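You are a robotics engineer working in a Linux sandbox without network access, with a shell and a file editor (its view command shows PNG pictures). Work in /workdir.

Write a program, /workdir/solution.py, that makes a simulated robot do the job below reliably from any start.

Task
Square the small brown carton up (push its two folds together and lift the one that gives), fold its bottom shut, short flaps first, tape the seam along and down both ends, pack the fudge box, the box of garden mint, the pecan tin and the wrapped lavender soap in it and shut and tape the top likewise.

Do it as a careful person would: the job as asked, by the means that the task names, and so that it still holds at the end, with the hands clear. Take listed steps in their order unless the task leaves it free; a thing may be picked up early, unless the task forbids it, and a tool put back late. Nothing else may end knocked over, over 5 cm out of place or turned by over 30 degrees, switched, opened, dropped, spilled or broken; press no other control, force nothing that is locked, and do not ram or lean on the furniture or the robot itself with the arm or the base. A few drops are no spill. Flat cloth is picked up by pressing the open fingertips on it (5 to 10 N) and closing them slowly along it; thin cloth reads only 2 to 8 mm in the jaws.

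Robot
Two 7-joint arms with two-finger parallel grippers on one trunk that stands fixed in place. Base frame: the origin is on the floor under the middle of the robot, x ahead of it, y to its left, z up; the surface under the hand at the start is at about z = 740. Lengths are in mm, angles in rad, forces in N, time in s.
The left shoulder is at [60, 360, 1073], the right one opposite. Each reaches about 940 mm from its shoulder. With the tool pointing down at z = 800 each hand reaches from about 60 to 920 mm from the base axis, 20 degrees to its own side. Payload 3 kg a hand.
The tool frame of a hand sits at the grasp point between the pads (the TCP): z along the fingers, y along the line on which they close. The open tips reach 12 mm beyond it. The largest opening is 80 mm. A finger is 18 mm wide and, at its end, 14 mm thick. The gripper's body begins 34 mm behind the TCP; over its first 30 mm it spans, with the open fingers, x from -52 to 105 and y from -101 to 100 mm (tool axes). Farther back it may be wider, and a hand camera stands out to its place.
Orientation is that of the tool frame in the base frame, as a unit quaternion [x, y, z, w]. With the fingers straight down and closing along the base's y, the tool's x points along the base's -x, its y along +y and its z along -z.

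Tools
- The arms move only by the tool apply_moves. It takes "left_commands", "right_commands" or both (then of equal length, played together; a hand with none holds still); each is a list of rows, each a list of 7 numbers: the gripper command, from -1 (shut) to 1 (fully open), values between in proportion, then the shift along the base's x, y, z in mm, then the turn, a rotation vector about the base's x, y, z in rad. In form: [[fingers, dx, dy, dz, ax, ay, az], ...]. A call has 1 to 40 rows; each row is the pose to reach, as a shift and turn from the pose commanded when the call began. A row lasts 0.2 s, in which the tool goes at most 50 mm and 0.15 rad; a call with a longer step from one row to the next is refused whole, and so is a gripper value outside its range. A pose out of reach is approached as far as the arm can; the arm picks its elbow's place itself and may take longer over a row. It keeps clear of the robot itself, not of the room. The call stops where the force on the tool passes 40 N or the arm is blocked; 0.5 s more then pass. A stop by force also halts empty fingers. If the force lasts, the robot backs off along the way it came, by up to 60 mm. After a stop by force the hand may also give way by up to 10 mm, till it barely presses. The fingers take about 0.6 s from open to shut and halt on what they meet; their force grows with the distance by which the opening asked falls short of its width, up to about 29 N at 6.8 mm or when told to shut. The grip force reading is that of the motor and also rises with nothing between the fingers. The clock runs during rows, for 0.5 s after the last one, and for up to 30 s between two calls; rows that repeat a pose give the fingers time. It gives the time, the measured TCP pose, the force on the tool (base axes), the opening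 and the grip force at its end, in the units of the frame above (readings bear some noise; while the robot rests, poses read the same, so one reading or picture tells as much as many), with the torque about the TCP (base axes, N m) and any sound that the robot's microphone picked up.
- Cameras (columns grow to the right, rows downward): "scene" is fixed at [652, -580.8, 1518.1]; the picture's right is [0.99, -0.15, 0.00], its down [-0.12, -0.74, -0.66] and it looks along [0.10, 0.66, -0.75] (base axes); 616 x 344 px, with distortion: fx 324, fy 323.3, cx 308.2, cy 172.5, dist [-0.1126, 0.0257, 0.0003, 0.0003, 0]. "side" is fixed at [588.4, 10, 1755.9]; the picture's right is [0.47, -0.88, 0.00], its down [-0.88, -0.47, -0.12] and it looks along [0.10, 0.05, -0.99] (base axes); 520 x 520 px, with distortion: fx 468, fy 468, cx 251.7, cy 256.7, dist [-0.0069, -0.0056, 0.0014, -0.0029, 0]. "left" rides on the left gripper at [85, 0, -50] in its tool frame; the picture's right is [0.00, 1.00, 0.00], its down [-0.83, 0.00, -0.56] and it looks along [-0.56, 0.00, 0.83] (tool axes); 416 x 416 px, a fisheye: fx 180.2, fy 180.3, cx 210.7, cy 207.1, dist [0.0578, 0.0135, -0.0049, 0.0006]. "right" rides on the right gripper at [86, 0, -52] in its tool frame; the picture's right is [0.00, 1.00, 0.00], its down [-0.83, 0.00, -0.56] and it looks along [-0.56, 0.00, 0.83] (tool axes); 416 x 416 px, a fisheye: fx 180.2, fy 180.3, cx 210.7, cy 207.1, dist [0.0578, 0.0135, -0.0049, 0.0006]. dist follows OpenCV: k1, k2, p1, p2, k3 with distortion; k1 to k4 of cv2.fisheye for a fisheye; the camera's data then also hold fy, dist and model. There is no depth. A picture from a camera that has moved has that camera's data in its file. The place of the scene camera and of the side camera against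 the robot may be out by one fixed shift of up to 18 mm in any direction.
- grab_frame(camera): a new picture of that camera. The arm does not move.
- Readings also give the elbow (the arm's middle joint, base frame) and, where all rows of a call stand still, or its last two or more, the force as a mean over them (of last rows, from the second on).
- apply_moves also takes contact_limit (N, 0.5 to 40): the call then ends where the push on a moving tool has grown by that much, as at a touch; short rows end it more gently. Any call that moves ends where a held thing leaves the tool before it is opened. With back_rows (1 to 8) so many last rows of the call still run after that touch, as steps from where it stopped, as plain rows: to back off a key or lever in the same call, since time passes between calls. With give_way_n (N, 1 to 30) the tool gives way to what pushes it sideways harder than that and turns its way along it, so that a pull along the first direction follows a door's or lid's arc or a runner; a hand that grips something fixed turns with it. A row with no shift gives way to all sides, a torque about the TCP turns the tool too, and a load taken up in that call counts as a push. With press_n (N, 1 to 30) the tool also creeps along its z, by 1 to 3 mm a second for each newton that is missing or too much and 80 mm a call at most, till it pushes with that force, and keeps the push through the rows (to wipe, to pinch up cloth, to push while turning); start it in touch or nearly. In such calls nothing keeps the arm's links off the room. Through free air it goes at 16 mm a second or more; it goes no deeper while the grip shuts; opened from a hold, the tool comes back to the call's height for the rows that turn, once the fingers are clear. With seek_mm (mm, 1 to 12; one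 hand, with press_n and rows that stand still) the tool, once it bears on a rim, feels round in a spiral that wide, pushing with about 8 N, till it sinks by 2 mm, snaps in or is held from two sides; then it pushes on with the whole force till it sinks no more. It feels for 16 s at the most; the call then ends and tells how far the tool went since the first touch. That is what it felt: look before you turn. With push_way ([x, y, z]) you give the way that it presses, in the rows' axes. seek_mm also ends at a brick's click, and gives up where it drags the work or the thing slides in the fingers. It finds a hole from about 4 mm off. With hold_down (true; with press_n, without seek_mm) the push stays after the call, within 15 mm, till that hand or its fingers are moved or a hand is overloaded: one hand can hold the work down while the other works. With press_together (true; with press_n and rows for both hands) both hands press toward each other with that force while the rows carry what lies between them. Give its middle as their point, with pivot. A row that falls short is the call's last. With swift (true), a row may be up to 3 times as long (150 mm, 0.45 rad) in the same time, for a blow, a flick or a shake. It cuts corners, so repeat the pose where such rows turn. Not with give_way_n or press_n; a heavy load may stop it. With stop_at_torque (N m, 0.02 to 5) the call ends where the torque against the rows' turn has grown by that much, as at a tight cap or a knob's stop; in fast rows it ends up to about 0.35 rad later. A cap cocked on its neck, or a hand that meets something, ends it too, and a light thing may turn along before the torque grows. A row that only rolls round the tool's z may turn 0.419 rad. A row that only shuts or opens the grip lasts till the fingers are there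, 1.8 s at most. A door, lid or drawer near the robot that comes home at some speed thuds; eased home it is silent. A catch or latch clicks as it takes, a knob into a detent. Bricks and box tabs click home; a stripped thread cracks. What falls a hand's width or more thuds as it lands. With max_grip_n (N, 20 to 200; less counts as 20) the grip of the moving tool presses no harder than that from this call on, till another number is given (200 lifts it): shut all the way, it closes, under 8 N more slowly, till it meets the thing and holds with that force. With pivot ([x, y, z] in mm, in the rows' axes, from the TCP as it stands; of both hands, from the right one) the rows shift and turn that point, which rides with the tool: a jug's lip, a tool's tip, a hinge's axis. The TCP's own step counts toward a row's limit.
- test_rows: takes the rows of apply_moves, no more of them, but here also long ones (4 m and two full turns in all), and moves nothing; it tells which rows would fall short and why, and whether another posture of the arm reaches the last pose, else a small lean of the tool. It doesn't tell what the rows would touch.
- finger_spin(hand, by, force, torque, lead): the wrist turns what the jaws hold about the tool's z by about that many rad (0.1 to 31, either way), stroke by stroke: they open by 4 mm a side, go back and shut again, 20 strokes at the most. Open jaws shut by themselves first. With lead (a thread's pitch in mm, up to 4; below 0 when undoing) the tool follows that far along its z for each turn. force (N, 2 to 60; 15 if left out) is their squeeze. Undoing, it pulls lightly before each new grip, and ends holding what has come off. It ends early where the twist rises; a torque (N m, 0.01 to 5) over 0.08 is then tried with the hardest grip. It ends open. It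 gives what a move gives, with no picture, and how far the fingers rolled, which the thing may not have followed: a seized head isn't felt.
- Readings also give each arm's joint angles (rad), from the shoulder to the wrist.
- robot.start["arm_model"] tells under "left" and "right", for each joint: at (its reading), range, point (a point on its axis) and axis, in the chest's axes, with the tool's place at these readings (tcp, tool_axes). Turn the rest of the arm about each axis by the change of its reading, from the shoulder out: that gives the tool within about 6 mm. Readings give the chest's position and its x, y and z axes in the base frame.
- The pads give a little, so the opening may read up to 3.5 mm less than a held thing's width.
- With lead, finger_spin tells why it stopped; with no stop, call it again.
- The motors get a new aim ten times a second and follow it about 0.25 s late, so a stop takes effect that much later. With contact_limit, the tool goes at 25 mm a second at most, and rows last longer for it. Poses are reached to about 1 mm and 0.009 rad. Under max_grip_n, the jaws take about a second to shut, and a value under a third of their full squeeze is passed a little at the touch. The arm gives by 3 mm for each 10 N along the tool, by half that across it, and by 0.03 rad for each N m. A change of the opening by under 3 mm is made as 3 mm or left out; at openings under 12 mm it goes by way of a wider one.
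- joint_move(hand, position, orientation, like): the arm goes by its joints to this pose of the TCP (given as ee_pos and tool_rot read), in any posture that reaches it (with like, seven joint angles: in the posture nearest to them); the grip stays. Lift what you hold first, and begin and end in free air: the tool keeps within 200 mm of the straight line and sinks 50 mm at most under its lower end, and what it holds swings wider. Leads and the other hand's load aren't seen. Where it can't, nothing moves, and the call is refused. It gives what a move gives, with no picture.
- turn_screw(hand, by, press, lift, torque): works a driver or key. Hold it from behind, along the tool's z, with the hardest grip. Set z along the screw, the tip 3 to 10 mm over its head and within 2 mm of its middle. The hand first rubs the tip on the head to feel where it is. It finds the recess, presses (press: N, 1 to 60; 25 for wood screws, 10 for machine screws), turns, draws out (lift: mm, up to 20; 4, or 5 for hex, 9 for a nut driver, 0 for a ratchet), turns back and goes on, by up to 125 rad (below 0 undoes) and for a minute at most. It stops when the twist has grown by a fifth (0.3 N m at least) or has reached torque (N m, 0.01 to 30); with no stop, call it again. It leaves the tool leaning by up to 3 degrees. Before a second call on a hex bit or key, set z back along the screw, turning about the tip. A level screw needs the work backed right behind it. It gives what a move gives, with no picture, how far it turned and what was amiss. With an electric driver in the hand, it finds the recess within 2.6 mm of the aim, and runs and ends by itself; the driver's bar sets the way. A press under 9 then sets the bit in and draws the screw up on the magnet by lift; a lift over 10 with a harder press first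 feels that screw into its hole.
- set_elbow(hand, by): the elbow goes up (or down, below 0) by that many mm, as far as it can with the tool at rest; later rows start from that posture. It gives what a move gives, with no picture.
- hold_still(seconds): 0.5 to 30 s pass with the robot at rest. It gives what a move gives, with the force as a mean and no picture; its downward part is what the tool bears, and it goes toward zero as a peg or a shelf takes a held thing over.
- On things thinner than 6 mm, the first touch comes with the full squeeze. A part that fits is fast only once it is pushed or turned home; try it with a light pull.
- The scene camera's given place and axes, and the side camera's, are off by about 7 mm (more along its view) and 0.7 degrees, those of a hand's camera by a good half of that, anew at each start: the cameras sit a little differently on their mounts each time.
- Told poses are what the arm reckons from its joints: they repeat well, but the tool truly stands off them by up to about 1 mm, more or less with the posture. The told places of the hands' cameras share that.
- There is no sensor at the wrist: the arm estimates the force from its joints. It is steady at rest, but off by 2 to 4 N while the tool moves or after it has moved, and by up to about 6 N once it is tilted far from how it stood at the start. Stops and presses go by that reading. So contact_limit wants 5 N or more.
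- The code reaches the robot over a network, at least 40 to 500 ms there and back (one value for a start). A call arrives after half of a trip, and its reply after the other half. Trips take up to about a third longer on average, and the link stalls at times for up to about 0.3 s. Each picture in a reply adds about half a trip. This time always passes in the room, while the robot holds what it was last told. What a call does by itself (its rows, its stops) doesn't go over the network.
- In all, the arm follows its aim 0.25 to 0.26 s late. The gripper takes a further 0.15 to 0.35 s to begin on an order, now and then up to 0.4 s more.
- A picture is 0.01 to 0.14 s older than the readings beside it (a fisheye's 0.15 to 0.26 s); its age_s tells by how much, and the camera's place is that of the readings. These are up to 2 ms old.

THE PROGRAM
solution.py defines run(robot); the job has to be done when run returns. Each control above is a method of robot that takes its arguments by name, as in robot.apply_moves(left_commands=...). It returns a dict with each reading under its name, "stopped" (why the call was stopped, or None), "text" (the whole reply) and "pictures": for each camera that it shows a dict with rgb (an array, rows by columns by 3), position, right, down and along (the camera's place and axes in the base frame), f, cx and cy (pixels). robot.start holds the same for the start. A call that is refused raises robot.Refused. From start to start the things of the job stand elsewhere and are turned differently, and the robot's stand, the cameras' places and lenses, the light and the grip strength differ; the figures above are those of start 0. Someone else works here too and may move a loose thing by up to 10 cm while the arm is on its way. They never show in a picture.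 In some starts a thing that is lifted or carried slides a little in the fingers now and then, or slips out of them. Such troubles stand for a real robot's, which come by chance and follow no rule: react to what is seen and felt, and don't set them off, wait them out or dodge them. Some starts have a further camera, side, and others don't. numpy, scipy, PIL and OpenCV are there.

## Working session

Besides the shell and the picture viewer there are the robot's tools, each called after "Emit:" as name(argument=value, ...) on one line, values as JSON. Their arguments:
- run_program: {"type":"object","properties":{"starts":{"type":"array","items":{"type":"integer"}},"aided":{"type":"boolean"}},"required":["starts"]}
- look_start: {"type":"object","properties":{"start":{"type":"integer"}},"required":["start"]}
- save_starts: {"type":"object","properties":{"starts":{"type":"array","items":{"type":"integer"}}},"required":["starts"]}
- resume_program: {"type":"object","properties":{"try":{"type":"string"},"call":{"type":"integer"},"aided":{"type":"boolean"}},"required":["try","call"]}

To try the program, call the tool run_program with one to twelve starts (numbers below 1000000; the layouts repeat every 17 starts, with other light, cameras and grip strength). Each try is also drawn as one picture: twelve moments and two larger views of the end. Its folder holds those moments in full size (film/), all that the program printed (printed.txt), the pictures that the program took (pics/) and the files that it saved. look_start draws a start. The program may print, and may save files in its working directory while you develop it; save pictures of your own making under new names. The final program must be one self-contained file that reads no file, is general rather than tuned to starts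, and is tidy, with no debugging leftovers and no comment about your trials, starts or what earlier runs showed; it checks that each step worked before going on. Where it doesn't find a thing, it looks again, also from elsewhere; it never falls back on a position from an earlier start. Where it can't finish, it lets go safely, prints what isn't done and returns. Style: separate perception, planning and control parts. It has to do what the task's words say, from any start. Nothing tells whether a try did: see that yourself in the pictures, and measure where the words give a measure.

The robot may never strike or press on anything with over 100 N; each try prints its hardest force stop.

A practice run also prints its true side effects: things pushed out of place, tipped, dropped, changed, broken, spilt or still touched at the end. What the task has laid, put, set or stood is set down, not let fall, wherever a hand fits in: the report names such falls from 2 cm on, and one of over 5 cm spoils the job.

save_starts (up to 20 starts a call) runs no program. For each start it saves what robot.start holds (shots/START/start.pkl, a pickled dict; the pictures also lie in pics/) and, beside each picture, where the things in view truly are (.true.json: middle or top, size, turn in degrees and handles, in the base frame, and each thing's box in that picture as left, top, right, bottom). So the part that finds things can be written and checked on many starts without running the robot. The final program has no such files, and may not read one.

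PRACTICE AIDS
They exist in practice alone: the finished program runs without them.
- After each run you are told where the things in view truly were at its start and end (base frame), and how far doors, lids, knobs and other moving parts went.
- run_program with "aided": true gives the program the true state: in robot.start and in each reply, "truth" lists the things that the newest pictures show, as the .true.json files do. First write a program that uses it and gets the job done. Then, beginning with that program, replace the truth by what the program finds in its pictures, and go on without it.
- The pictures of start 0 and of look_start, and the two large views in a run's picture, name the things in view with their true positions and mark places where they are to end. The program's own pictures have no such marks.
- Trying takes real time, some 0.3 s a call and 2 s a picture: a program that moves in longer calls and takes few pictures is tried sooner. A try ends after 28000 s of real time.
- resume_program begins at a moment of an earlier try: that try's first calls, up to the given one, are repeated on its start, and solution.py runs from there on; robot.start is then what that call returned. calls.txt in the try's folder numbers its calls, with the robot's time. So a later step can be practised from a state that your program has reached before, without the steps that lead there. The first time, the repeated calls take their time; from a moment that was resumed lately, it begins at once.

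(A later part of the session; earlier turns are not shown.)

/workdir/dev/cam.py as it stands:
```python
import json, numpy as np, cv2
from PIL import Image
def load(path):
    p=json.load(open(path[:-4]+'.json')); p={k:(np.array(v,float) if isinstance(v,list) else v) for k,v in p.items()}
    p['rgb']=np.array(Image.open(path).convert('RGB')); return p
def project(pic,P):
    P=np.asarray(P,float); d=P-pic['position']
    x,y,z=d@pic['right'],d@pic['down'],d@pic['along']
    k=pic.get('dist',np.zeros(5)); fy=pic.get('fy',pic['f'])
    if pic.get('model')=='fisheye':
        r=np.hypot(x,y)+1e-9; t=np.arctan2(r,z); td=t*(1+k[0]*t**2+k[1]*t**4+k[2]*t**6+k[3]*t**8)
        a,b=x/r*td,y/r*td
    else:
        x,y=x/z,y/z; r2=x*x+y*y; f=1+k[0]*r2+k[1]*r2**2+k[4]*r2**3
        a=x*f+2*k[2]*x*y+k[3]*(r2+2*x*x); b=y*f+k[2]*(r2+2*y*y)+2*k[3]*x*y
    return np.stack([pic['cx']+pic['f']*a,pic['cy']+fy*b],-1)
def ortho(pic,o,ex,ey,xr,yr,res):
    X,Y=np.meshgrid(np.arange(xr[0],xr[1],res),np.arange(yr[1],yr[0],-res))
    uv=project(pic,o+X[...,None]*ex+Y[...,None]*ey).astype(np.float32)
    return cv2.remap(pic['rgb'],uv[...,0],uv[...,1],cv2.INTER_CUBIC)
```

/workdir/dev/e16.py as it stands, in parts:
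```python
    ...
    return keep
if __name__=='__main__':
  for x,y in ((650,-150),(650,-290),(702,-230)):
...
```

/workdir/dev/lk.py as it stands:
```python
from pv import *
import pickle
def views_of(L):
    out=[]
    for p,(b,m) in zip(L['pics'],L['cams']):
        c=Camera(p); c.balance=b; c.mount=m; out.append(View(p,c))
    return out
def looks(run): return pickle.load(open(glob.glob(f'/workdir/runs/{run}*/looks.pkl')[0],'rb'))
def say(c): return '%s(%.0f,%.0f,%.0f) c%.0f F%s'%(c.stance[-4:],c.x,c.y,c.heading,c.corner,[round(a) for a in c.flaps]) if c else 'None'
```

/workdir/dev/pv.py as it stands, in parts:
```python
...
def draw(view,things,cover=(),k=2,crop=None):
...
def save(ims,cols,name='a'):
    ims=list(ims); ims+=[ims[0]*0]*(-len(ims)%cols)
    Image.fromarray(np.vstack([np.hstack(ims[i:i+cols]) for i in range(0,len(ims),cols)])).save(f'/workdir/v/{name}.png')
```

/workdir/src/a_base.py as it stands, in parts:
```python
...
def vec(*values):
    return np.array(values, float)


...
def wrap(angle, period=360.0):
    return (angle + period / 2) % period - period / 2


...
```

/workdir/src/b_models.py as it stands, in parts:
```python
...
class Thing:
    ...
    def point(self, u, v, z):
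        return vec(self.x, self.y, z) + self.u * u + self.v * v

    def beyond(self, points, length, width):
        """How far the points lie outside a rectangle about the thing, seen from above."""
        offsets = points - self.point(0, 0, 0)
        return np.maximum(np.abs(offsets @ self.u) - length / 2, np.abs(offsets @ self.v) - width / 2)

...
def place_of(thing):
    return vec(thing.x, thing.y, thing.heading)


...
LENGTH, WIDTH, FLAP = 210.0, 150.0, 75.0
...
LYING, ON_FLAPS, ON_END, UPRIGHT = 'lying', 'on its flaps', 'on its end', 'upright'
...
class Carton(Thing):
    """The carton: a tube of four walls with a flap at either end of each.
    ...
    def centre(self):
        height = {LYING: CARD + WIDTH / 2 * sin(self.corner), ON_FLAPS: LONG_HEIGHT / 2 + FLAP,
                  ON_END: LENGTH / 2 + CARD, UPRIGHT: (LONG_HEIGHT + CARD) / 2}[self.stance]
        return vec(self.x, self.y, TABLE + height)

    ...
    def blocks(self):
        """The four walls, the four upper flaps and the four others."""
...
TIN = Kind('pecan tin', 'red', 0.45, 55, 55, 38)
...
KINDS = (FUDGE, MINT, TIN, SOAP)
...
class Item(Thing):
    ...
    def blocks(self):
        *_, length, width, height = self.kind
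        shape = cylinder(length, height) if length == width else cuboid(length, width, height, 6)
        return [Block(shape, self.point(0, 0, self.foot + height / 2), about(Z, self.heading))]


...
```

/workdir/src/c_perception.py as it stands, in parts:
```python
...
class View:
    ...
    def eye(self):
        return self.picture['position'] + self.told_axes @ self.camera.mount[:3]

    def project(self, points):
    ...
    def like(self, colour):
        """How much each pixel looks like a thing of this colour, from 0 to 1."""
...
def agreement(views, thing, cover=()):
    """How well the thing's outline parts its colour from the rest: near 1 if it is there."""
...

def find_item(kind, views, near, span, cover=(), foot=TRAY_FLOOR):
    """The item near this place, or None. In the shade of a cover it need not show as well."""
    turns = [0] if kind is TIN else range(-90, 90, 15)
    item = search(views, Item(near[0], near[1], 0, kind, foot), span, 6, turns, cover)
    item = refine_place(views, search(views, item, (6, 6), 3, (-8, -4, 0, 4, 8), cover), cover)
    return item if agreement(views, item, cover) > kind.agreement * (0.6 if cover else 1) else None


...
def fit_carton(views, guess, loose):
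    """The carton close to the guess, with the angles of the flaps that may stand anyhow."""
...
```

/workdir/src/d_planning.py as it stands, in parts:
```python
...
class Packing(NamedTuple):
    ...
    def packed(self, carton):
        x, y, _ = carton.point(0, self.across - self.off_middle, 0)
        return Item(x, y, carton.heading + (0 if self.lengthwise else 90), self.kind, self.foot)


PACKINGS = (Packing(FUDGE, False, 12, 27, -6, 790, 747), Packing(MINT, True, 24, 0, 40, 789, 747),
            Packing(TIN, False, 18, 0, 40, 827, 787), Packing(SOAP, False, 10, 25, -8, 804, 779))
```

```bash
cd /workdir; ls runs/082_start8 runs/082_start8/pics | head -80 | tr '\n' ' '; cat dev/pv.py; cat dev/mont.py; cat dev/lib0.py | head -40
```

```text
runs/082_start8: calls.txt film film.png looks.pkl pics printed.txt solution.py states.pkl  runs/082_start8/pics: 000_left.json 000_left.png 000_right.json 000_right.png 000_scene.json 000_scene.png 000_side.json 000_side.png 002_left.json 002_left.png 003_right.json 003_right.png 006_left.json 006_left.png 007_right.json 007_right.png 009_left.json 009_left.png 010_right.json 010_right.png 013_left.json 013_left.png 014_right.json 014_right.png 022_left.json 022_left.png 023_right.json 023_right.png 050_left.json 050_left.png 051_right.json 051_right.png 065_left.json 065_left.png 066_right.json 066_right.png 076_left.json 076_left.png 077_right.json 077_right.png 088_left.json 088_left.png 089_right.json 089_right.png 097_left.json 097_left.png 098_right.json 098_right.png 102_right.json 102_right.png 104_right.json 104_right.png 110_right.json 110_right.png 112_right.json 112_right.png 146_right.json 146_right.png 148_right.json 148_right.png 151_right.json 151_right.png 153_right.json 153_right.png 156_right.json 156_right.png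 158_right.json 158_right.png 160_right.json import sys,glob,time; sys.path.insert(0,'/workdir/dev')
import numpy as np
np.set_printoptions(precision=1,suppress=True,linewidth=170)
from cam import load; from PIL import Image; import tr
exec(''.join(open(f).read() for f in sorted(glob.glob('/workdir/src/[a-d]_*.py'))))
def draw(view,things,cover=(),k=2,crop=None):
    im=cv2.resize(view.picture['rgb'],None,fx=k,fy=k,interpolation=cv2.INTER_CUBIC); P=[]
    for t in things:
        if t is None: continue
        e=Edges(view,t.blocks(),cover); P+=list(e.pixels)
        for p,o in zip(e.pixels,e.outline): cv2.circle(im,tuple(np.round((p+.5)*k-.5).astype(int)),1 if k>2 else 0,(0,255,255) if o else (255,0,255),-1); 
    if crop and P:
        c=((np.max(P,0)+np.min(P,0))/2*k).astype(int).clip(crop//2,416*k-crop//2); im=im[c[1]-crop//2:c[1]+crop//2,c[0]-crop//2:c[0]+crop//2]
    return im
def save(ims,cols,name='a'):
    ims=list(ims); ims+=[ims[0]*0]*(-len(ims)%cols)
    Image.fromarray(np.vstack([np.hstack(ims[i:i+cols]) for i in range(0,len(ims),cols)])).save(f'/workdir/v/{name}.png')
import sys
from PIL import Image, ImageDraw
# mont.py out cols scale files...
out=sys.argv[1]; cols=int(sys.argv[2]); s=float(sys.argv[3]); fs=sys.argv[4:]
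ims=[Image.open(f).convert('RGB') for f in fs]
ims=[i.resize((int(i.width*s),int(i.height*s)),Image.LANCZOS) for i in ims]
w=max(i.width for i in ims);h=max(i.height for i in ims)
rows=(len(ims)+cols-1)//cols
M=Image.new('RGB',(w*cols,h*rows))
for k,i in enumerate(ims):
    d=ImageDraw.Draw(i); t=fs[k][-32:]; d.rectangle((0,0,6*len(t)+2,11),fill=(0,0,0)); d.text((1,0),t,fill=(255,255,0))
    M.paste(i,((k%cols)*w,(k//cols)*h))
M.save(out)
import math, time, json, pickle
import numpy as np, cv2
from scipy.spatial.transform import Rotation as Rot, Slerp
np.set_printoptions(precision=1, suppress=True, linewidth=160)
def V(*a): return np.array(a, float)
def unit(v): v=np.asarray(v,float); return v/np.linalg.norm(v)
def frame(z, y):
    """tool rotation matrix from finger direction z and closing line y"""
    z=unit(z); y=np.asarray(y,float); y=unit(y-z*(y@z)); return np.column_stack([np.cross(y,z),y,z])
def rz(deg): return Rot.from_euler('z',deg,degrees=True).as_matrix()
def rax(ax,deg): return Rot.from_rotvec(unit(ax)*math.radians(deg)).as_matrix()
DOWN=frame((0,0,-1),(0,1,0))
HANDS=('left','right'); DBG=0
def turn(A,B): return np.linalg.norm(Rot.from_matrix(B@A.T).as_rotvec())
def angles(h,R):
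    """swing (x, y) from straight down and twist about the vertical, the twist within the wrist's range"""
    z=R[:,2]; ax=np.cross(V(0,0,-1),z); n=np.linalg.norm(ax); sw=ax/n*math.atan2(n,-z[2]) if n>1e-9 else ax
    T=Rot.from_rotvec(-sw).as_matrix()@R@DOWN.T; mid=math.radians(-78 if h=='left' else 62)
    return V(sw[0],sw[1],(math.atan2(T[1,0],T[0,0])-mid+math.pi)%(2*math.pi)-math.pi+mid)
def from_angles(a): return Rot.from_rotvec((a[0],a[1],0)).as_matrix()@rz(math.degrees(a[2]))@DOWN
class Rig:
    def __init__(s, robot):
        s.r=robot; s.last=robot.start; s.n=0
        s.p={h:np.array(s.last[h+'_ee_pos'],float) for h in HANDS}
        s.R={h:Rot.from_quat(s.last[h+'_tool_rot']).as_matrix() for h in HANDS}
        s.g={h:(s.last[h+'_gripper_width'] if s.last[h+'_grip_force']<8 else 0) for h in HANDS}
        s.truth={}
        s.note(s.last)
    def note(s,o):
        s.cur=o.get('truth') or []
        for t in (o.get('truth') or []):
            if isinstance(t,dict) and 'name' in t: s.truth[t['name']]=t
    def pos(s,h): return np.array(s.last[h+'_ee_pos'],float)
    def rot(s,h): return Rot.from_quat(s.last[h+'_tool_rot']).as_matrix()
    def force(s,h): return np.array(s.last[h+'_ft_force'],float)
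    def sync(s,h): s.p[h]=s.pos(h); s.R[h]=s.rot(h)
    def play(s, paths, **kw):
        """paths: hand -> list of (p,R,g)"""
        n=max(len(v) for v in paths.values())
        for h in paths:
```

```bash
cd /workdir; for s in 14 1 10; do echo "#### $s"; grep -v '^\.\.\.\.' runs/082_start$s/printed.txt | grep -v 'YAW\|heard: rip' | cut -c1-210 > /tmp/p$s.txt; done; sed -n '/== 4/,$p' /tmp/p14.txt
```

```text
#### 14
#### 1
#### 10
== 4 taping the bottom #67 t164
  gun #72 (692,-503,-14) a0.75 err [ 4.6 -3.4  0.2] ('', [740.0, 798.0], 0)
  gun #79 (691,-503,-14) a0.68 err [ 4.2 -3.2  0.2] ('', [740.0, 798.0], 0)
    #82 tape gun in hand [-29.1  17.6  -1.6] w22.0 
    #83 take_gun:1710 F[1 0 8][ 1 -2 -1] w79.6,0.0 stopped in row 14 (right hand): the held thing left the tool; the commanded pose is now th
Starting the step anew: stopped in row 14 (right hand): the held thing left the tool; the commanded pose is now the measured one.
  gun #92 (721,-438,-50) a0.70 err [ 2.5 -3.5 -0.4] ('', [740.0, 798.0], 0)
  gun #97 (716,-436,-50) a0.61 err [-1.7 -2.   0.3] ('', [740.0, 798.0], 0)
  gun #102 (716,-436,-49) a0.61 err [-1.7 -2.   0.5] ('', [740.0, 798.0], 0)
    #105 tape gun in hand [-32.2  18.1  -2.5] w22.0 
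  gun #113 (693,-507,-14) a0.65 err [ 2.4 -4.2  0.1] ('', [740.0, 798.0], 0)
  TAPE #116 [0.0, 0.0, 0.0] laps(619,-124,-19) c88 F[95, 94, 90, 90] a0.60
  look #119 t248 laps(619,-123,-19) c87 F[95, 93, 52, 50] a0.78 | true laps(619,-124,-19) c87 F[91, 91, 53, 53] 0.6s
  gun #127 (695,-506,-14) a0.73 err [ 4.4 -2.5  0.4] ('', [740.0, 798.0], 0)
    #130 tape gun in hand [-27.8  17.1  -1.6] w22.0 
    #148 move:1974 F[ 0 -1  7][ 2 -2 -4] w39.6,22.0  heard: snap
    #149 move:1974 F[0 1 0][ 0 -2 -4] w39.6,22.0  right hand out of reach, approached as far as the arm can: row 2 (row 2: the arm would meet the robot's body; 
Starting the step anew: a hand could not reach its place.
  gun #162 (694,-508,-14) a0.73 err [ 3.1 -2.9 -0.1] ('', [740.0, 798.0], 0)
  TAPE #165 [1.0, 1.0, 0.25] laps(636,-125,-9) c89 F[95, 93, 89, 89] a0.64
  look #168 t369 None a0.00 | true laps(638,-126,-10) c90 F[90, 90, 88, 88] 1.7s
  look #171 t372 laps(639,-125,-10) c90 F[95, 93, 49, 65] a0.65 | true laps(638,-126,-10) c90 F[95, 90, 88, 88] 1.8s
    #172 tape_seam:1647 F[ 0 -1  0][ 1 -1 -1] w79.6,76.8 stopped in row 6 (right hand): the force on the tool passed its limit at 56 N (the reading
Starting the step anew: stopped in row 6 (right hand): the force on the tool passed its limit at 56 N (the readings are from after the stop) (hand on the other arm); the commanded pose is now the measured one.
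  gun #181 (695,-509,-14) a0.66 err [ 4.  -3.5  0.5] ('', [740.0, 798.0], 0)
  TAPE #184 [1.0, 1.0, 0.38] laps(639,-127,-9) c91 F[95, 93, 90, 90] a0.69
  look #187 t397 laps(637,-124,-9) c90 F[95, 93, 56, 68] a0.71 | true laps(638,-126,-10) c90 F[90, 90, 88, 88] 0.7s
  gun #195 (695,-508,-14) a0.74 err [ 3.9 -2.7  0.1] ('', [740.0, 798.0], 0)
    #198 tape gun in hand [-28.4  17.4  -2. ] w22.0 
    #199 tape gun in hand [-30.4  16.9  16.3] w21.8 SLID
    #203 tape gun in hand [-30.2  19.4  16.3] w22.6 SLID
    #207 tape gun in hand [-31.   16.6  15.2] w21.8 SLID
    #211 tape gun in hand [-34.3  17.1  16.6] w21.8 SLID
    #211 move:1974 F[ 1  0 16][ 1 -2 -4] w39.2,21.8  heard: snap
    #213 tape gun in hand [-31.9  17.9  20.4] w21.8 SLID
    #213 put_gun_back:1727 F[0 0 0][ 2  6 37] w39.6,21.8 
  gun #221 (705,-509,-14) a0.75 err [ 3.8 -2.7  0.1] ('', [740.0, 798.0], 0)
  TAPE #224 [1.0, 1.0, 1.0] laps(638,-123,-9) c90 F[95, 93, 90, 89] a0.69
  look #227 t500 laps(638,-122,-9) c89 F[95, 93, 89, 89] a0.70 | true laps(638,-122,-9) c90 F[90, 90, 88, 88] 0.3s
== 5 turning the carton over #229 t506
  look #244 t546 laps(637,-122,-9) c92 F[75, 74, 61, 85] a0.66 | true ight(639,-123,-9) c90 F[0, 0, 1, 1] 3.8s
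  look #259 t588 laps(638,-122,-9) c90 F[82, 82, 75, 74] a0.71 | true laps(638,-122,-9) c90 F[82, 90, 88, 88] 3.5s
  look #275 t633 laps(636,-123,-9) c92 F[73, 75, 61, 85] a0.67 | true ight(638,-123,-9) c90 F[1, 0, 1, 1] 3.6s
FAILED the carton does not come out as it should
```

```bash
cd /workdir/dev; cat > e24.py <<'E'
from lk import *
Ls=looks('082_start14'); ims=[]
for L in Ls:
    if L['n'] in (165,244,259):
        vs=views_of(L)
        if L.get('what')=='tape': c=Carton(**L['carton']); print(L['n'],say(c))
        elif 'truth' in L:
            c=Carton(**L['truth']); gs=[Carton(**g) for g in L['guesses']]
            print(L['n'],'true',say(c),agreement(vs,c),[agreement([v],c) for v in vs])
            for g in gs: f=fit_carton(vs,g,L['loose']); print('  guess',say(g),'->',say(f),agreement(vs,f))
        else: continue
        ims+=[draw(v,[c],crop=480) for v in vs]
save(ims,2)
E
python e24.py
```

```text
165 laps(636,-125,-9) c89 F[95, 93, 89, 89]
244 true ight(639,-123,-9) c90 F[0, 0, 1, 1] 0.5373447 [np.float32(0.65916854), np.float32(0.4234315)]
  guess ight(638,-122,-9) c89 F[2, 1, 0, 1] -> ight(639,-122,-9) c90 F[0, 2, 6, -4] 0.6575361
  guess laps(638,-122,-9) c89 F[95, 93, 89, 89] -> laps(637,-122,-9) c92 F[75, 74, 61, 85] 0.66488093
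259 true laps(638,-122,-9) c90 F[82, 90, 88, 88] 0.67600924 [np.float32(0.73101604), np.float32(0.63296044)]
  guess ight(637,-122,-9) c92 F[1, 1, 1, 2] -> ight(638,-121,-9) c91 F[-3, -1, 0, -2] 0.6004419
  guess laps(637,-122,-9) c92 F[75, 74, 61, 85] -> laps(638,-122,-9) c90 F[82, 82, 75, 74] 0.7102051
```

View /workdir/v/a.png

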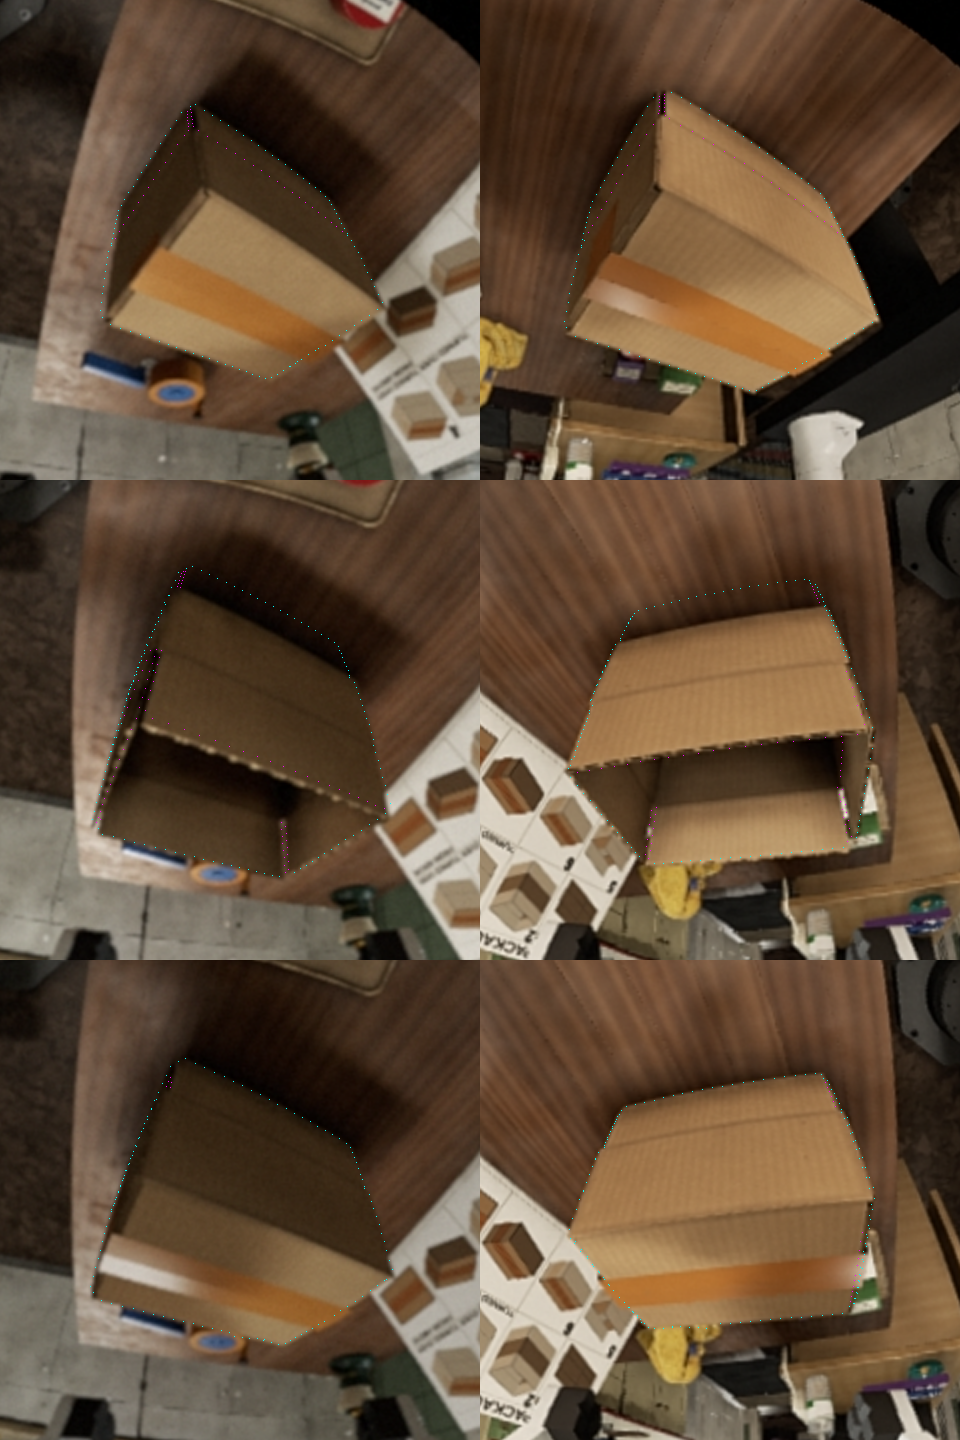

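```bash
cd /workdir; sed -n '/== 7/,/== 11/p' /tmp/p10.txt; echo; sed -n '/== 6/,/== 11/p' /tmp/p1.txt; grep -H "left the tool" runs/*/printed.txt | grep -v Starting | cut -c1-170
```

```text
== 7 packing the fudge box #163 t418
  udge box #169 (692,174,-65) a1.00 err [ 2.9 -1.6  0.2] ('', [744.0, 776.0], 0)
    #172 udge box in hand [-27.9   0.3  12.8] w48.4 
  look #183 t453 ight(626,-102,-108) c93 F[-2, 1, -69, -70] a0.80 | true ight(625,-101,-107) c92 F[0, 0, -70, -71] 1.0s
  udge box #186 (598,-95,-19) a0.72 err [ 1.3 -2.9 -0.9] ('', [744.0, 776.0], 0)
== 8 packing the box of garden mint #186 t459
  den mint #192 (601,134,-65) a0.98 err [2.  1.1 0.3] ('', [744.0, 784.0], 0)
    #195 den mint in hand [-6.9  0.5 20.8] w70.5 
    #198 den mint in hand [-6.2 -0.4 23.1] w70.2 SLID
  look #206 t499 ight(626,-102,-108) c93 F[-2, 0, -69, -70] a0.77 | true ight(625,-101,-107) c92 F[0, 0, -70, -71] 1.1s
  den mint #209 (670,-116,71) a0.81 err [ 1.1 -0.6 -1. ] ('', [747.0, 787.0], 0)
== 9 packing the pecan tin #209 t506
  ecan tin #215 (648,263,8) a0.78 err [ -0.2  -0.1 -16.8] ('', [744.0, 782.0], 0)
    #218 ecan tin in hand [-6.6 -0.7 20.4] w54.1 
  look #229 t540 ight(626,-101,-108) c93 F[-2, 1, -69, -69] a0.78 | true ight(625,-101,-107) c92 F[0, 0, -70, -71] 1.0s
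  ecan tin #232 (666,-114,2) a0.68 err [ 1.2 -1.3 -0. ] ('', [787.0, 825.0], 0)
== 10 packing the wrapped lavender soap #232 t548
  der soap #238 (559,219,25) a0.80 err [-3.4 -3.5  0. ] ('', [744.0, 770.0], 0)
    #241 der soap in hand [-23.2  -0.8  11.4] w49.7 
    #243 put_in:1822 F[ 0  3 -1][1 2 1] w42.6,79.8 stopped in row 4 (left hand): the held thing left the tool; the commanded pose is now the  heard: thud
Starting the step anew: stopped in row 4 (left hand): the held thing left the tool; the commanded pose is now the measured one.
  look #250 t578 ight(626,-102,-108) c93 F[-2, 1, -69, -70] a0.77 | true ight(625,-101,-107) c92 F[0, 0, -70, -71] 1.1s
  der soap #253 None err None ([596.0, 229.0, 757.0], [744.0, 770.0], 0)
  der soap #255 None err None ([596.0, 229.0, 757.0], [744.0, 770.0], 0)
  der soap #261 (595,227,21) a0.95 err [-0.9 -1.8  1.9] ('', [744.0, 770.0], 0)
    #264 der soap in hand [-25.3  -1.6  11.1] w50.2 
  look #275 t620 ight(626,-102,-108) c93 F[-2, 1, -69, -69] a0.75 | true ight(625,-101,-107) c92 F[0, 0, -70, -71] 1.1s
  der soap #278 (603,-94,-18) a0.78 err [ 5.7 -1.6 -0.3] ('', [776.0, 802.0], 0)
== 11 folding the top shut #278 t626

== 6 opening the top #138 t347
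  look #146 t370 ight(695,-162,-10) c92 F[1, 1, -66, -68] a0.81 | true ight(697,-164,-10) c92 F[0, 0, -68, -70] 1.3s
  look #157 t397 ight(650,-150,-108) c93 F[0, 1, -68, -65] a0.79 | true ight(652,-152,-108) c92 F[0, 0, -68, -69] 1.0s
== 7 packing the fudge box #157 t397
  udge box #163 (731,179,-87) a1.00 err [-0.1 -0.1  0.2] ('', [744.0, 776.0], 0)
    #166 udge box in hand [-30.8  -0.2  13. ] w48.0 
    #171 udge box in hand [-30.5   0.5  -4.5] w48.0 SLID
  look #177 t435 ight(643,-147,-108) c93 F[0, 0, -68, -65] a0.75 | true ight(645,-149,-108) c92 F[0, -1, -68, -69] 1.0s
  udge box #180 (609,-141,-16) a0.98 err [-3.8 -2.6  1.7] ('', [743.0, 791.0], 12)
== 8 packing the box of garden mint #180 t441
  den mint #186 (833,183,-87) a0.99 err [ 1.7 -0.8  0. ] ('', [744.0, 784.0], 0)
    #189 den mint in hand [-10.2  -0.1  21. ] w70.1 
  look #200 t475 ight(643,-147,-108) c93 F[0, -1, -68, -66] a0.77 | true ight(645,-149,-108) c92 F[0, -2, -68, -69] 1.1s
  den mint #204 (678,-157,72) a0.66 err [-1.5  1.4  0. ] ('', [747.0, 787.0], 0)
== 9 packing the pecan tin #204 t483
  ecan tin #210 None err None ([736.0, 82.0, 763.0], [744.0, 782.0], 0)
  ecan tin #212 (749,71,4) a0.59 err [ 13.  -11.3   1.2] ('', [744.0, 782.0], 0)
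  ecan tin #217 None err None ([736.0, 82.0, 763.0], [744.0, 782.0], 0)
  ecan tin #219 (748,70,3) a0.59 err [ 11.5 -11.7   0.3] ('', [744.0, 782.0], 0)
  ecan tin #224 None err None ([736.0, 82.0, 763.0], [744.0, 782.0], 0)
  ecan tin #226 (749,70,5) a0.54 err [ 13.1 -12.2   2. ] ('', [744.0, 782.0], 0)
Starting the step anew: the pecan tin is not to be seen from close by.
  look #232 t535 ight(644,-147,-108) c93 F[0, -2, -68, -66] a0.79 | true ight(645,-149,-108) c92 F[0, -2, -68, -69] 1.0s
  ecan tin #235 None err None ([736.0, 82.0, 763.0], [744.0, 782.0], 0)
  ecan tin #237 None err None ([736.0, 82.0, 763.0], [744.0, 782.0], 0)
  ecan tin #243 None err None ([736.0, 82.0, 763.0], [744.0, 782.0], 0)
  ecan tin #245 (749,71,7) a0.59 err [ 12.6 -10.8   3.8] ('', [744.0, 782.0], 0)
  ecan tin #250 None err None ([736.0, 82.0, 763.0], [744.0, 782.0], 0)
  ecan tin #252 (749,70,5) a0.56 err [ 13.1 -12.2   1.8] ('', [744.0, 782.0], 0)
  ecan tin #257 None err None ([736.0, 82.0, 763.0], [744.0, 782.0], 0)
  ecan tin #259 (750,72,6) a0.63 err [ 13.7 -10.    2.8] ('', [744.0, 782.0], 0)
Starting the step anew: the pecan tin is not to be seen from close by.
  look #265 t594 ight(643,-146,-108) c92 F[0, -2, -68, -66] a0.77 | true ight(645,-149,-108) c92 F[0, -2, -68, -69] 1.0s
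  ecan tin #268 None err None ([736.0, 82.0, 763.0], [744.0, 782.0], 0)
  ecan tin #270 None err None ([736.0, 82.0, 763.0], [744.0, 782.0], 0)
  ecan tin #276 None err None ([736.0, 82.0, 763.0], [744.0, 782.0], 0)
  ecan tin #278 (757,76,9) a0.54 err [20.7 -6.2  6.1] ('', [744.0, 782.0], 0)
  ecan tin #283 (737,80,-7) a0.56 err [  1.2  -1.9 -10.2] ('', [744.0, 782.0], 0)
    #286 ecan tin in hand [-7.7 -0.  19.9] w53.6 
  look #297 t650 ight(644,-146,-108) c93 F[0, -1, -68, -65] a0.77 | true ight(645,-149,-108) c92 F[0, -2, -68, -69] 1.1s
  ecan tin #301 (678,-157,0) a0.61 err [-2.3  0.6  7. ] ('', [787.0, 825.0], 0)
== 10 packing the wrapped lavender soap #301 t658
  der soap #307 (831,86,4) a0.88 err [-0.  -1.1  0.8] ('', [744.0, 770.0], 0)
    #310 der soap in hand [-28.   -0.1   5.6] w49.9 
    #315 der soap in hand [-26.7  -0.1  -3.3] w49.9 SLID
  look #321 t691 ight(644,-146,-108) c93 F[0, -1, -68, -66] a0.74 | true ight(645,-149,-108) c92 F[0, -2, -68, -69] 1.1s
  der soap #324 (608,-133,-17) a0.87 err [-3.5  3.   1. ] ('', [777.0, 818.0], 13)
== 11 folding the top shut #324 t697
runs/054_start8/printed.txt:   STOP stopped in row 4 (left hand): the held thing left the tool; the commanded pose is now the measured o
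runs/073_start16/printed.txt:    #113 take_gun:1557 F[-2  2  9][1 0 1] w79.5,0.0 stopped in row 16 (right hand): the held thing left the tool; the commanded pose is now t
runs/078_start7/printed.txt:    #108 put_gun_back:1628 F[-2  0 -1][0 0 1] w39.4,0.0 stopped in row 26 (right hand): the held thing left the tool; the commanded pose is no
runs/079_start10/printed.txt:    #313 put_gun_back:1675 F[ 1  0 -1][0 0 3] w39.8,0.0 stopped in row 12 (right hand): the held thing left the tool; the commanded pose is n
runs/079_start16/printed.txt:    #389 lay_tape:1607 F[-1  2  8][0 0 2] w79.5,0.0 stopped in row 10 (right hand): the held thing left the tool; the commanded pose is now t
runs/082_start10/printed.txt:    #243 put_in:1822 F[ 0  3 -1][1 2 1] w42.6,79.8 stopped in row 4 (left hand): the held thing left the tool; the commanded pose is now the 
runs/082_start14/printed.txt:    #83 take_gun:1710 F[1 0 8][ 1 -2 -1] w79.6,0.0 stopped in row 14 (right hand): the held thing left the tool; the commanded pose is now th
```

```bash
cd /workdir/dev; cat > e24.py <<'E'
from lk import *
Ls=looks('082_start1/'); ims=[]
for L in Ls:
    if L['n'] in (210,212,283) and L.get('kind'):
        vs=views_of(L); t=L['T']['pecan tin']; it=Item(*t['centre'][:2],0,TIN)
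        print(L['n'],[agreement([v],it) for v in vs],[v.eye for v in vs])
        for v in vs:
            ims+=[draw(v,[it],crop=400)]
            k=cv2.resize((v.like('red')*255).astype(np.uint8),None,fx=2,fy=2); c=(v.project(it.point(0,0,760))*2).astype(int).clip(200,632)
            ims+=[np.dstack([k[c[1]-200:c[1]+200,c[0]-200:c[0]+200]]*3)]
save(ims,4)
E
python e24.py
```

```text
Traceback (most recent call last):
  File "/workdir/dev/e24.py", line 2, in <module>
    Ls=looks('082_start1/'); ims=[]
  File "/workdir/dev/lk.py", line 8, in looks
    def looks(run): return pickle.load(open(glob.glob(f'/workdir/runs/{run}*/looks.pkl')[0],'rb'))
                                            ~~~~~~~~~~~~~~~~~~~~~~~~~~~~~~~~~~~~~~~~~~~~^^^
IndexError: list index out of range
```

View /workdir/v/a.png

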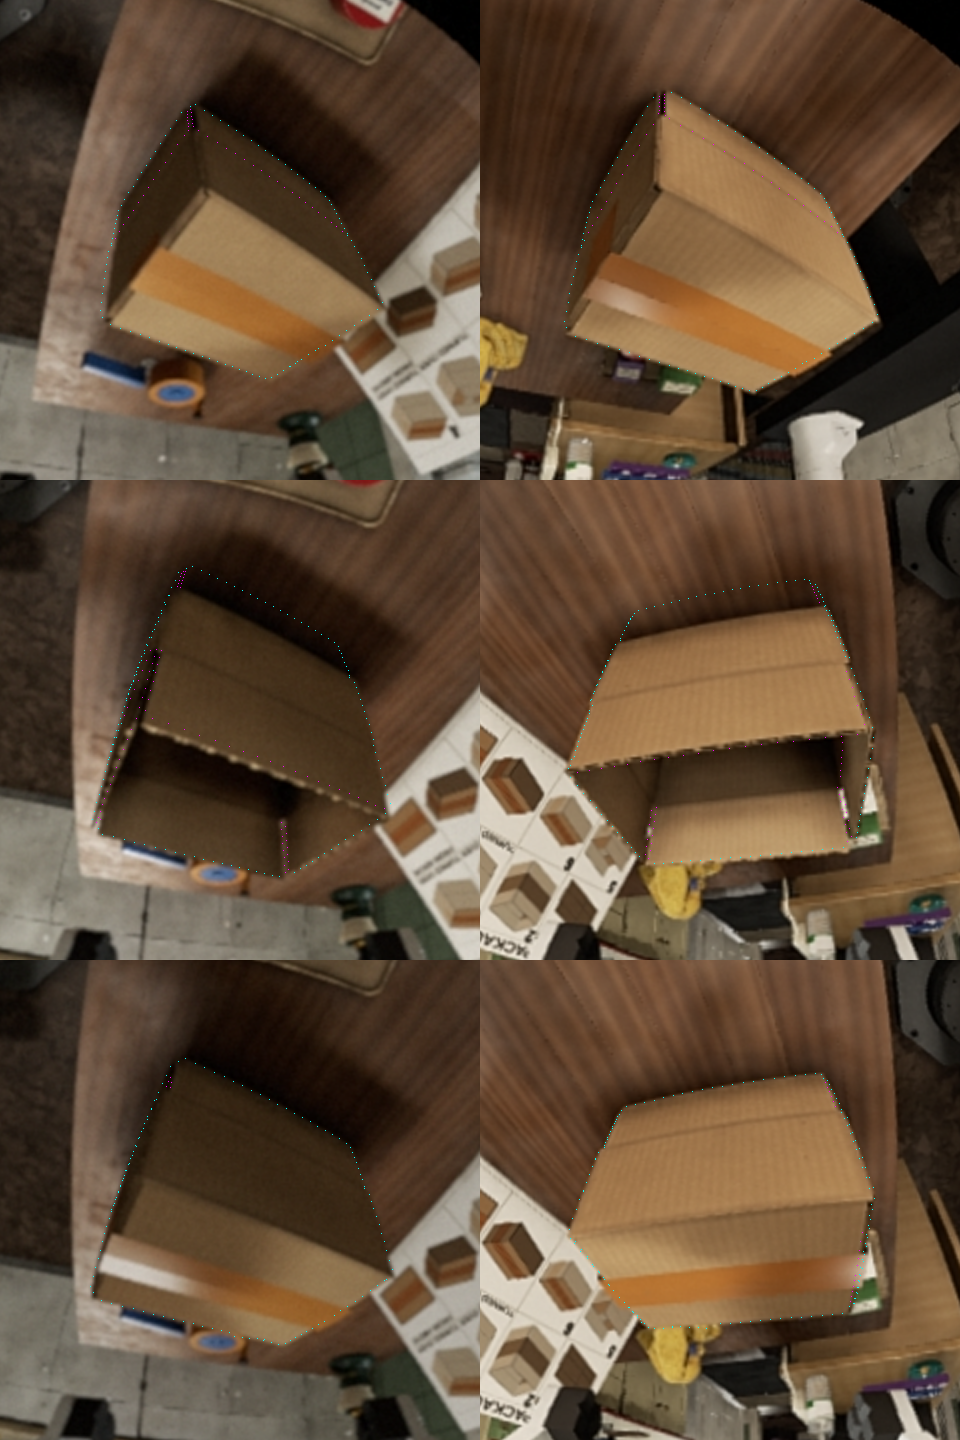

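```bash
cd /workdir/dev; sed -i "s#def looks(run): .*#def looks(run): return pickle.load(open(sorted(glob.glob(f'/workdir/runs/{run}*/looks.pkl'),key=len)[0],'rb'))#" lk.py; sed -i "s#082_start1/#082_start1#" e24.py; python e24.py
```

```text
210 [np.float32(0.5112159), np.float32(0.42459303)] [array([ 778.4,   65.5, 1038.8]), array([778.9,  64.7, 983. ])]
212 [np.float32(0.38351277)] [array([ 532.8,  168.3, 1221.6])]
283 [np.float32(0.5412181), np.float32(0.41570663)] [array([ 787.1,   71.3, 1038.7]), array([786.4,  71.5, 983.5])]
```

View /workdir/v/a.png

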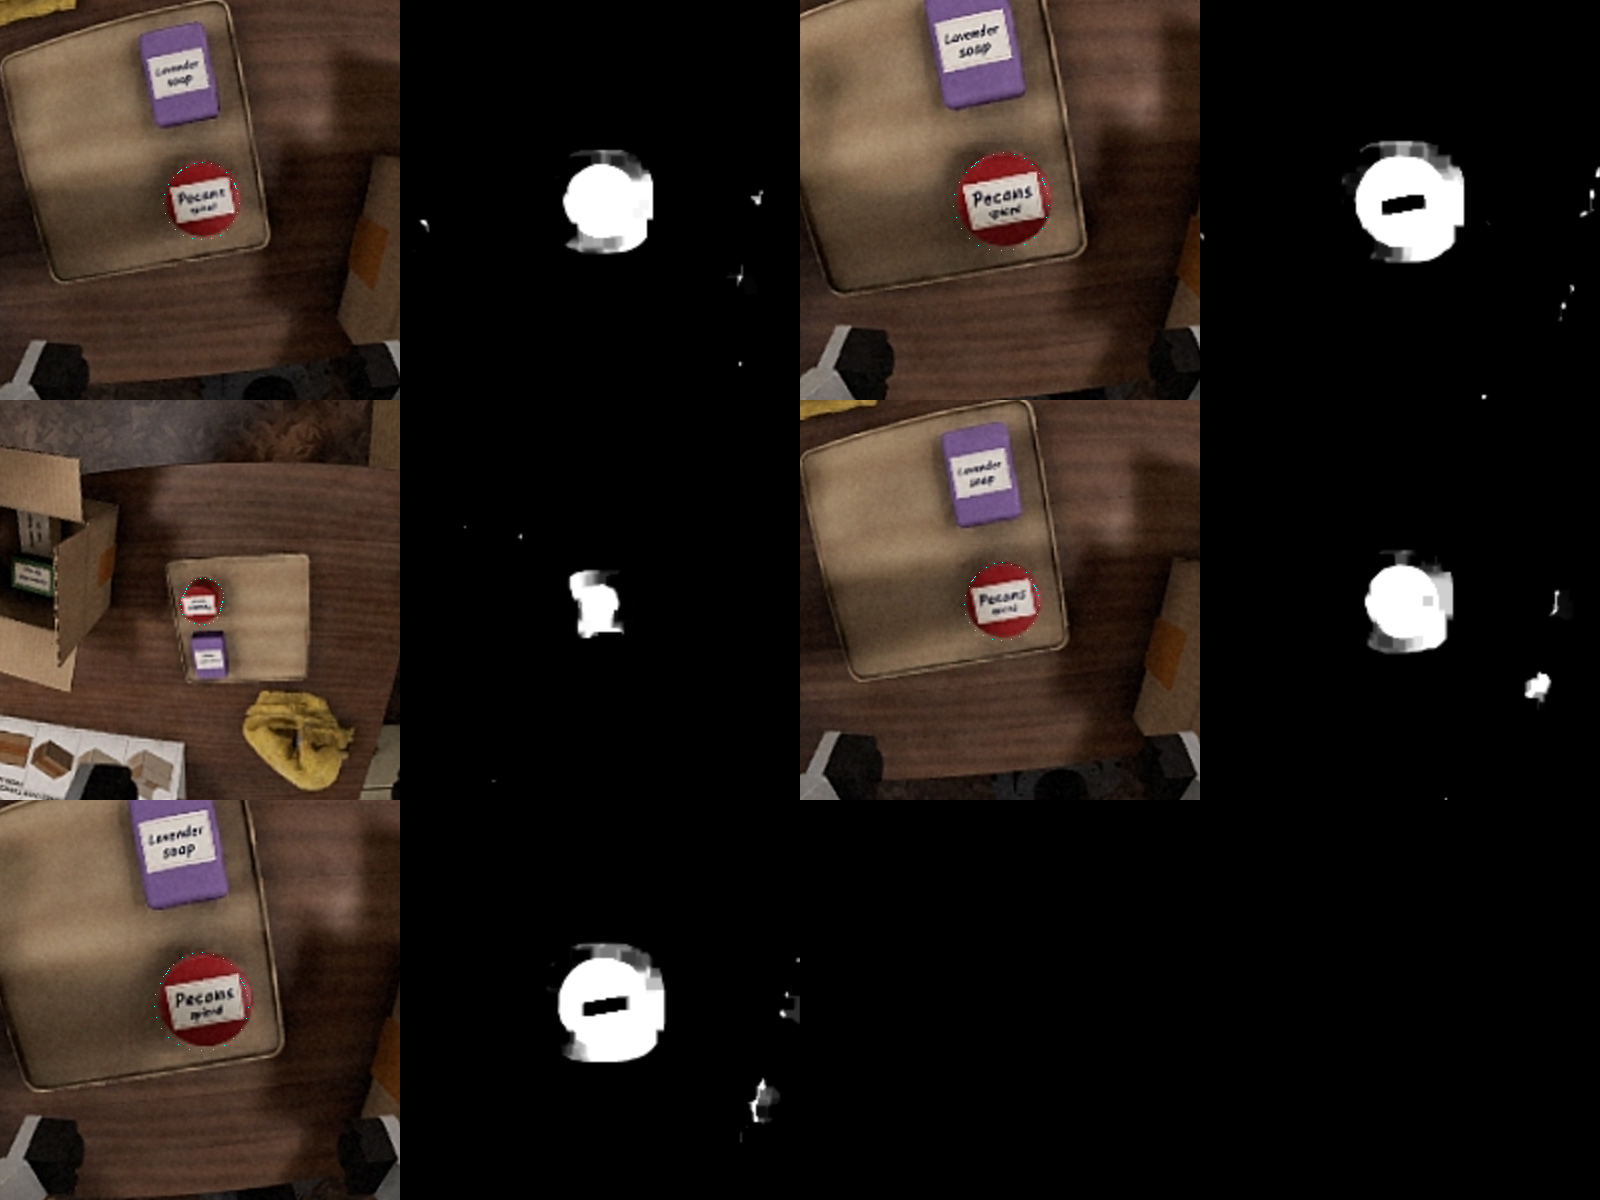

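```bash
cd /workdir/dev; nproc; cat > ri.py <<'E'
# regression of find_item over logged looks
from lk import *
from multiprocessing import Pool
import os
K={k.name:k for k in KINDS}
def one(run):
    out=[]; carton=None
    try: Ls=pickle.load(open(run+'/looks.pkl','rb'))
    except Exception: return out
    for L in Ls:
        if L.get('truth'): carton=Carton(**L['truth'])
        if L.get('what')!='find_item' or L['kind'] not in L['T']: continue
        k=K[L['kind']]; t=L['T'][k.name]; vs=views_of(L); c=vec(*t['centre'])
        if t['tilt']>20: continue
        inside=carton is not None and carton.stance==UPRIGHT and carton.beyond(c[None],LENGTH,WIDTH)[0]<0
        if inside:
            cov=replace(carton,other_flaps=(90,)*4).blocks(); p=next(p for p in PACKINGS if p.kind is k); it=p.packed(carton)
            o=find_item(k,vs,place_of(it),(24,24),cov,it.foot); tag='in'
        elif L['n']<20: cov=(); o=find_item(k,vs,(680,220),(220,220)); tag='survey'
        elif len(vs)==1:
            if carton is not None and np.linalg.norm(vs[0].eye[:2]-carton.centre[:2])<130:
                cov=replace(carton,other_flaps=(90,)*4).blocks(); p=next(p for p in PACKINGS if p.kind is k); it=p.packed(carton)
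                o=find_item(k,vs,place_of(it),(24,24),cov,it.foot); tag='absent'
            else: cov=(); o=find_item(k,vs,c+(20,-30,0),(260,260)); tag='seek'
        else: cov=(); o=find_item(k,vs,c+(7,-9,0),(120,120)); tag='close'
        out.append((tag,k.name,os.path.basename(run),L['n'],agreement(vs,o,cov) if o else 0,(o.x-c[0],o.y-c[1],0 if k is TIN else wrap(o.heading-t['yaw'],90)) if o else None))
    return out
if __name__=='__main__':
    runs=[r for r in sorted(glob.glob('/workdir/runs/*')) if int(os.path.basename(r)[:3])>=int(sys.argv[1])]
    cv2.setNumThreads(1)
    R=[x for o in Pool(os.cpu_count()).map(one,runs,1) for x in o]
    for tag in ('survey','seek','close','in','absent'):
        for k in K:
            r=[x for x in R if x[0]==tag and x[1]==k]
            if not r: continue
            f=[x for x in r if x[5]]; e=np.array([np.hypot(*x[5][:2]) for x in f]+[0]); a=[x[4] for x in f]+[1]
            print(tag,k[-8:],'n',len(r),'miss',[(x[2][:3]+x[2][9:],x[3]) for x in r if not x[5]][:6],'a min %.2f p10 %.2f'%(min(a),np.percentile(a,10)),'err med %.1f max %.1f'%(np.median(e),e.max()),'yaw max %.1f'%max([abs(x[5][2]) for x in f]+[0]),[(x[2][:3]+x[2][9:],x[3]) for x in f if np.hypot(*x[5][:2])>(25 if tag in('survey','seek') else 7)][:5])
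E
time OMP_NUM_THREADS=1 OPENBLAS_NUM_THREADS=1 python ri.py 72
```

```text
2
survey udge box n 32 miss [] a min 0.77 p10 0.90 err med 3.2 max 7.4 yaw max 1.4 []
survey den mint n 32 miss [] a min 0.57 p10 0.81 err med 3.1 max 7.1 yaw max 4.2 []
survey ecan tin n 32 miss [] a min 0.51 p10 0.61 err med 4.6 max 18.5 yaw max 0.0 []
survey der soap n 32 miss [] a min 0.56 p10 0.64 err med 3.5 max 12.4 yaw max 10.1 []
seek udge box n 2 miss [] a min 0.96 p10 0.96 err med 2.6 max 3.2 yaw max 0.4 []
seek den mint n 2 miss [] a min 0.92 p10 0.93 err med 3.5 max 8.3 yaw max 2.3 []
seek ecan tin n 9 miss [] a min 0.54 p10 0.56 err med 17.0 max 19.8 yaw max 0.0 []
seek der soap n 2 miss [] a min 0.74 p10 0.76 err med 2.6 max 3.4 yaw max 0.6 []
close udge box n 22 miss [] a min 0.91 p10 0.95 err med 2.1 max 3.8 yaw max 0.6 []
close den mint n 34 miss [] a min 0.92 p10 0.94 err med 1.7 max 4.9 yaw max 1.5 []
close ecan tin n 28 miss [('0784', 202), ('0791', 206), ('0821', 210), ('0821', 217), ('0821', 224), ('0821', 243)] a min 0.50 p10 0.68 err med 1.2 max 2.8 yaw max 0.0 []
close der soap n 23 miss [] a min 0.63 p10 0.71 err med 3.2 max 7.5 yaw max 2.3 [('0783', 223)]
in udge box n 72 miss [('07911', 184), ('07911', 191), ('07911', 198), ('07911', 217), ('07911', 224), ('07911', 231)] a min 0.40 p10 0.58 err med 2.8 max 22.6 yaw max 4.4 [('0722', 161), ('0787', 208), ('07914', 244)]
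in den mint n 19 miss [] a min 0.51 p10 0.57 err med 2.0 max 9.3 yaw max 2.6 [('0722', 183), ('0786', 196)]
in ecan tin n 22 miss [] a min 0.38 p10 0.44 err med 1.2 max 5.1 yaw max 0.0 []
in der soap n 18 miss [] a min 0.54 p10 0.63 err med 3.8 max 6.7 yaw max 3.7 []
absent den mint n 30 miss [('07810', 191), ('07810', 193), ('07810', 207), ('07810', 209), ('07810', 225), ('07810', 227)] a min 1.00 p10 1.00 err med 0.0 max 0.0 yaw max 0.0 []
absent ecan tin n 6 miss [('0735', 203), ('0735', 205), ('0821', 235), ('0821', 237), ('0821', 268), ('0821', 270)] a min 1.00 p10 1.00 err med 0.0 max 0.0 yaw max 0.0 []
absent der soap n 10 miss [('0791', 238), ('0791', 240), ('0791', 256), ('0791', 258), ('0791', 274), ('0791', 276)] a min 1.00 p10 1.00 err med 0.0 max 0.0 yaw max 0.0 []
real	0m46.706s
user	1m17.787s
sys	0m9.472s
```

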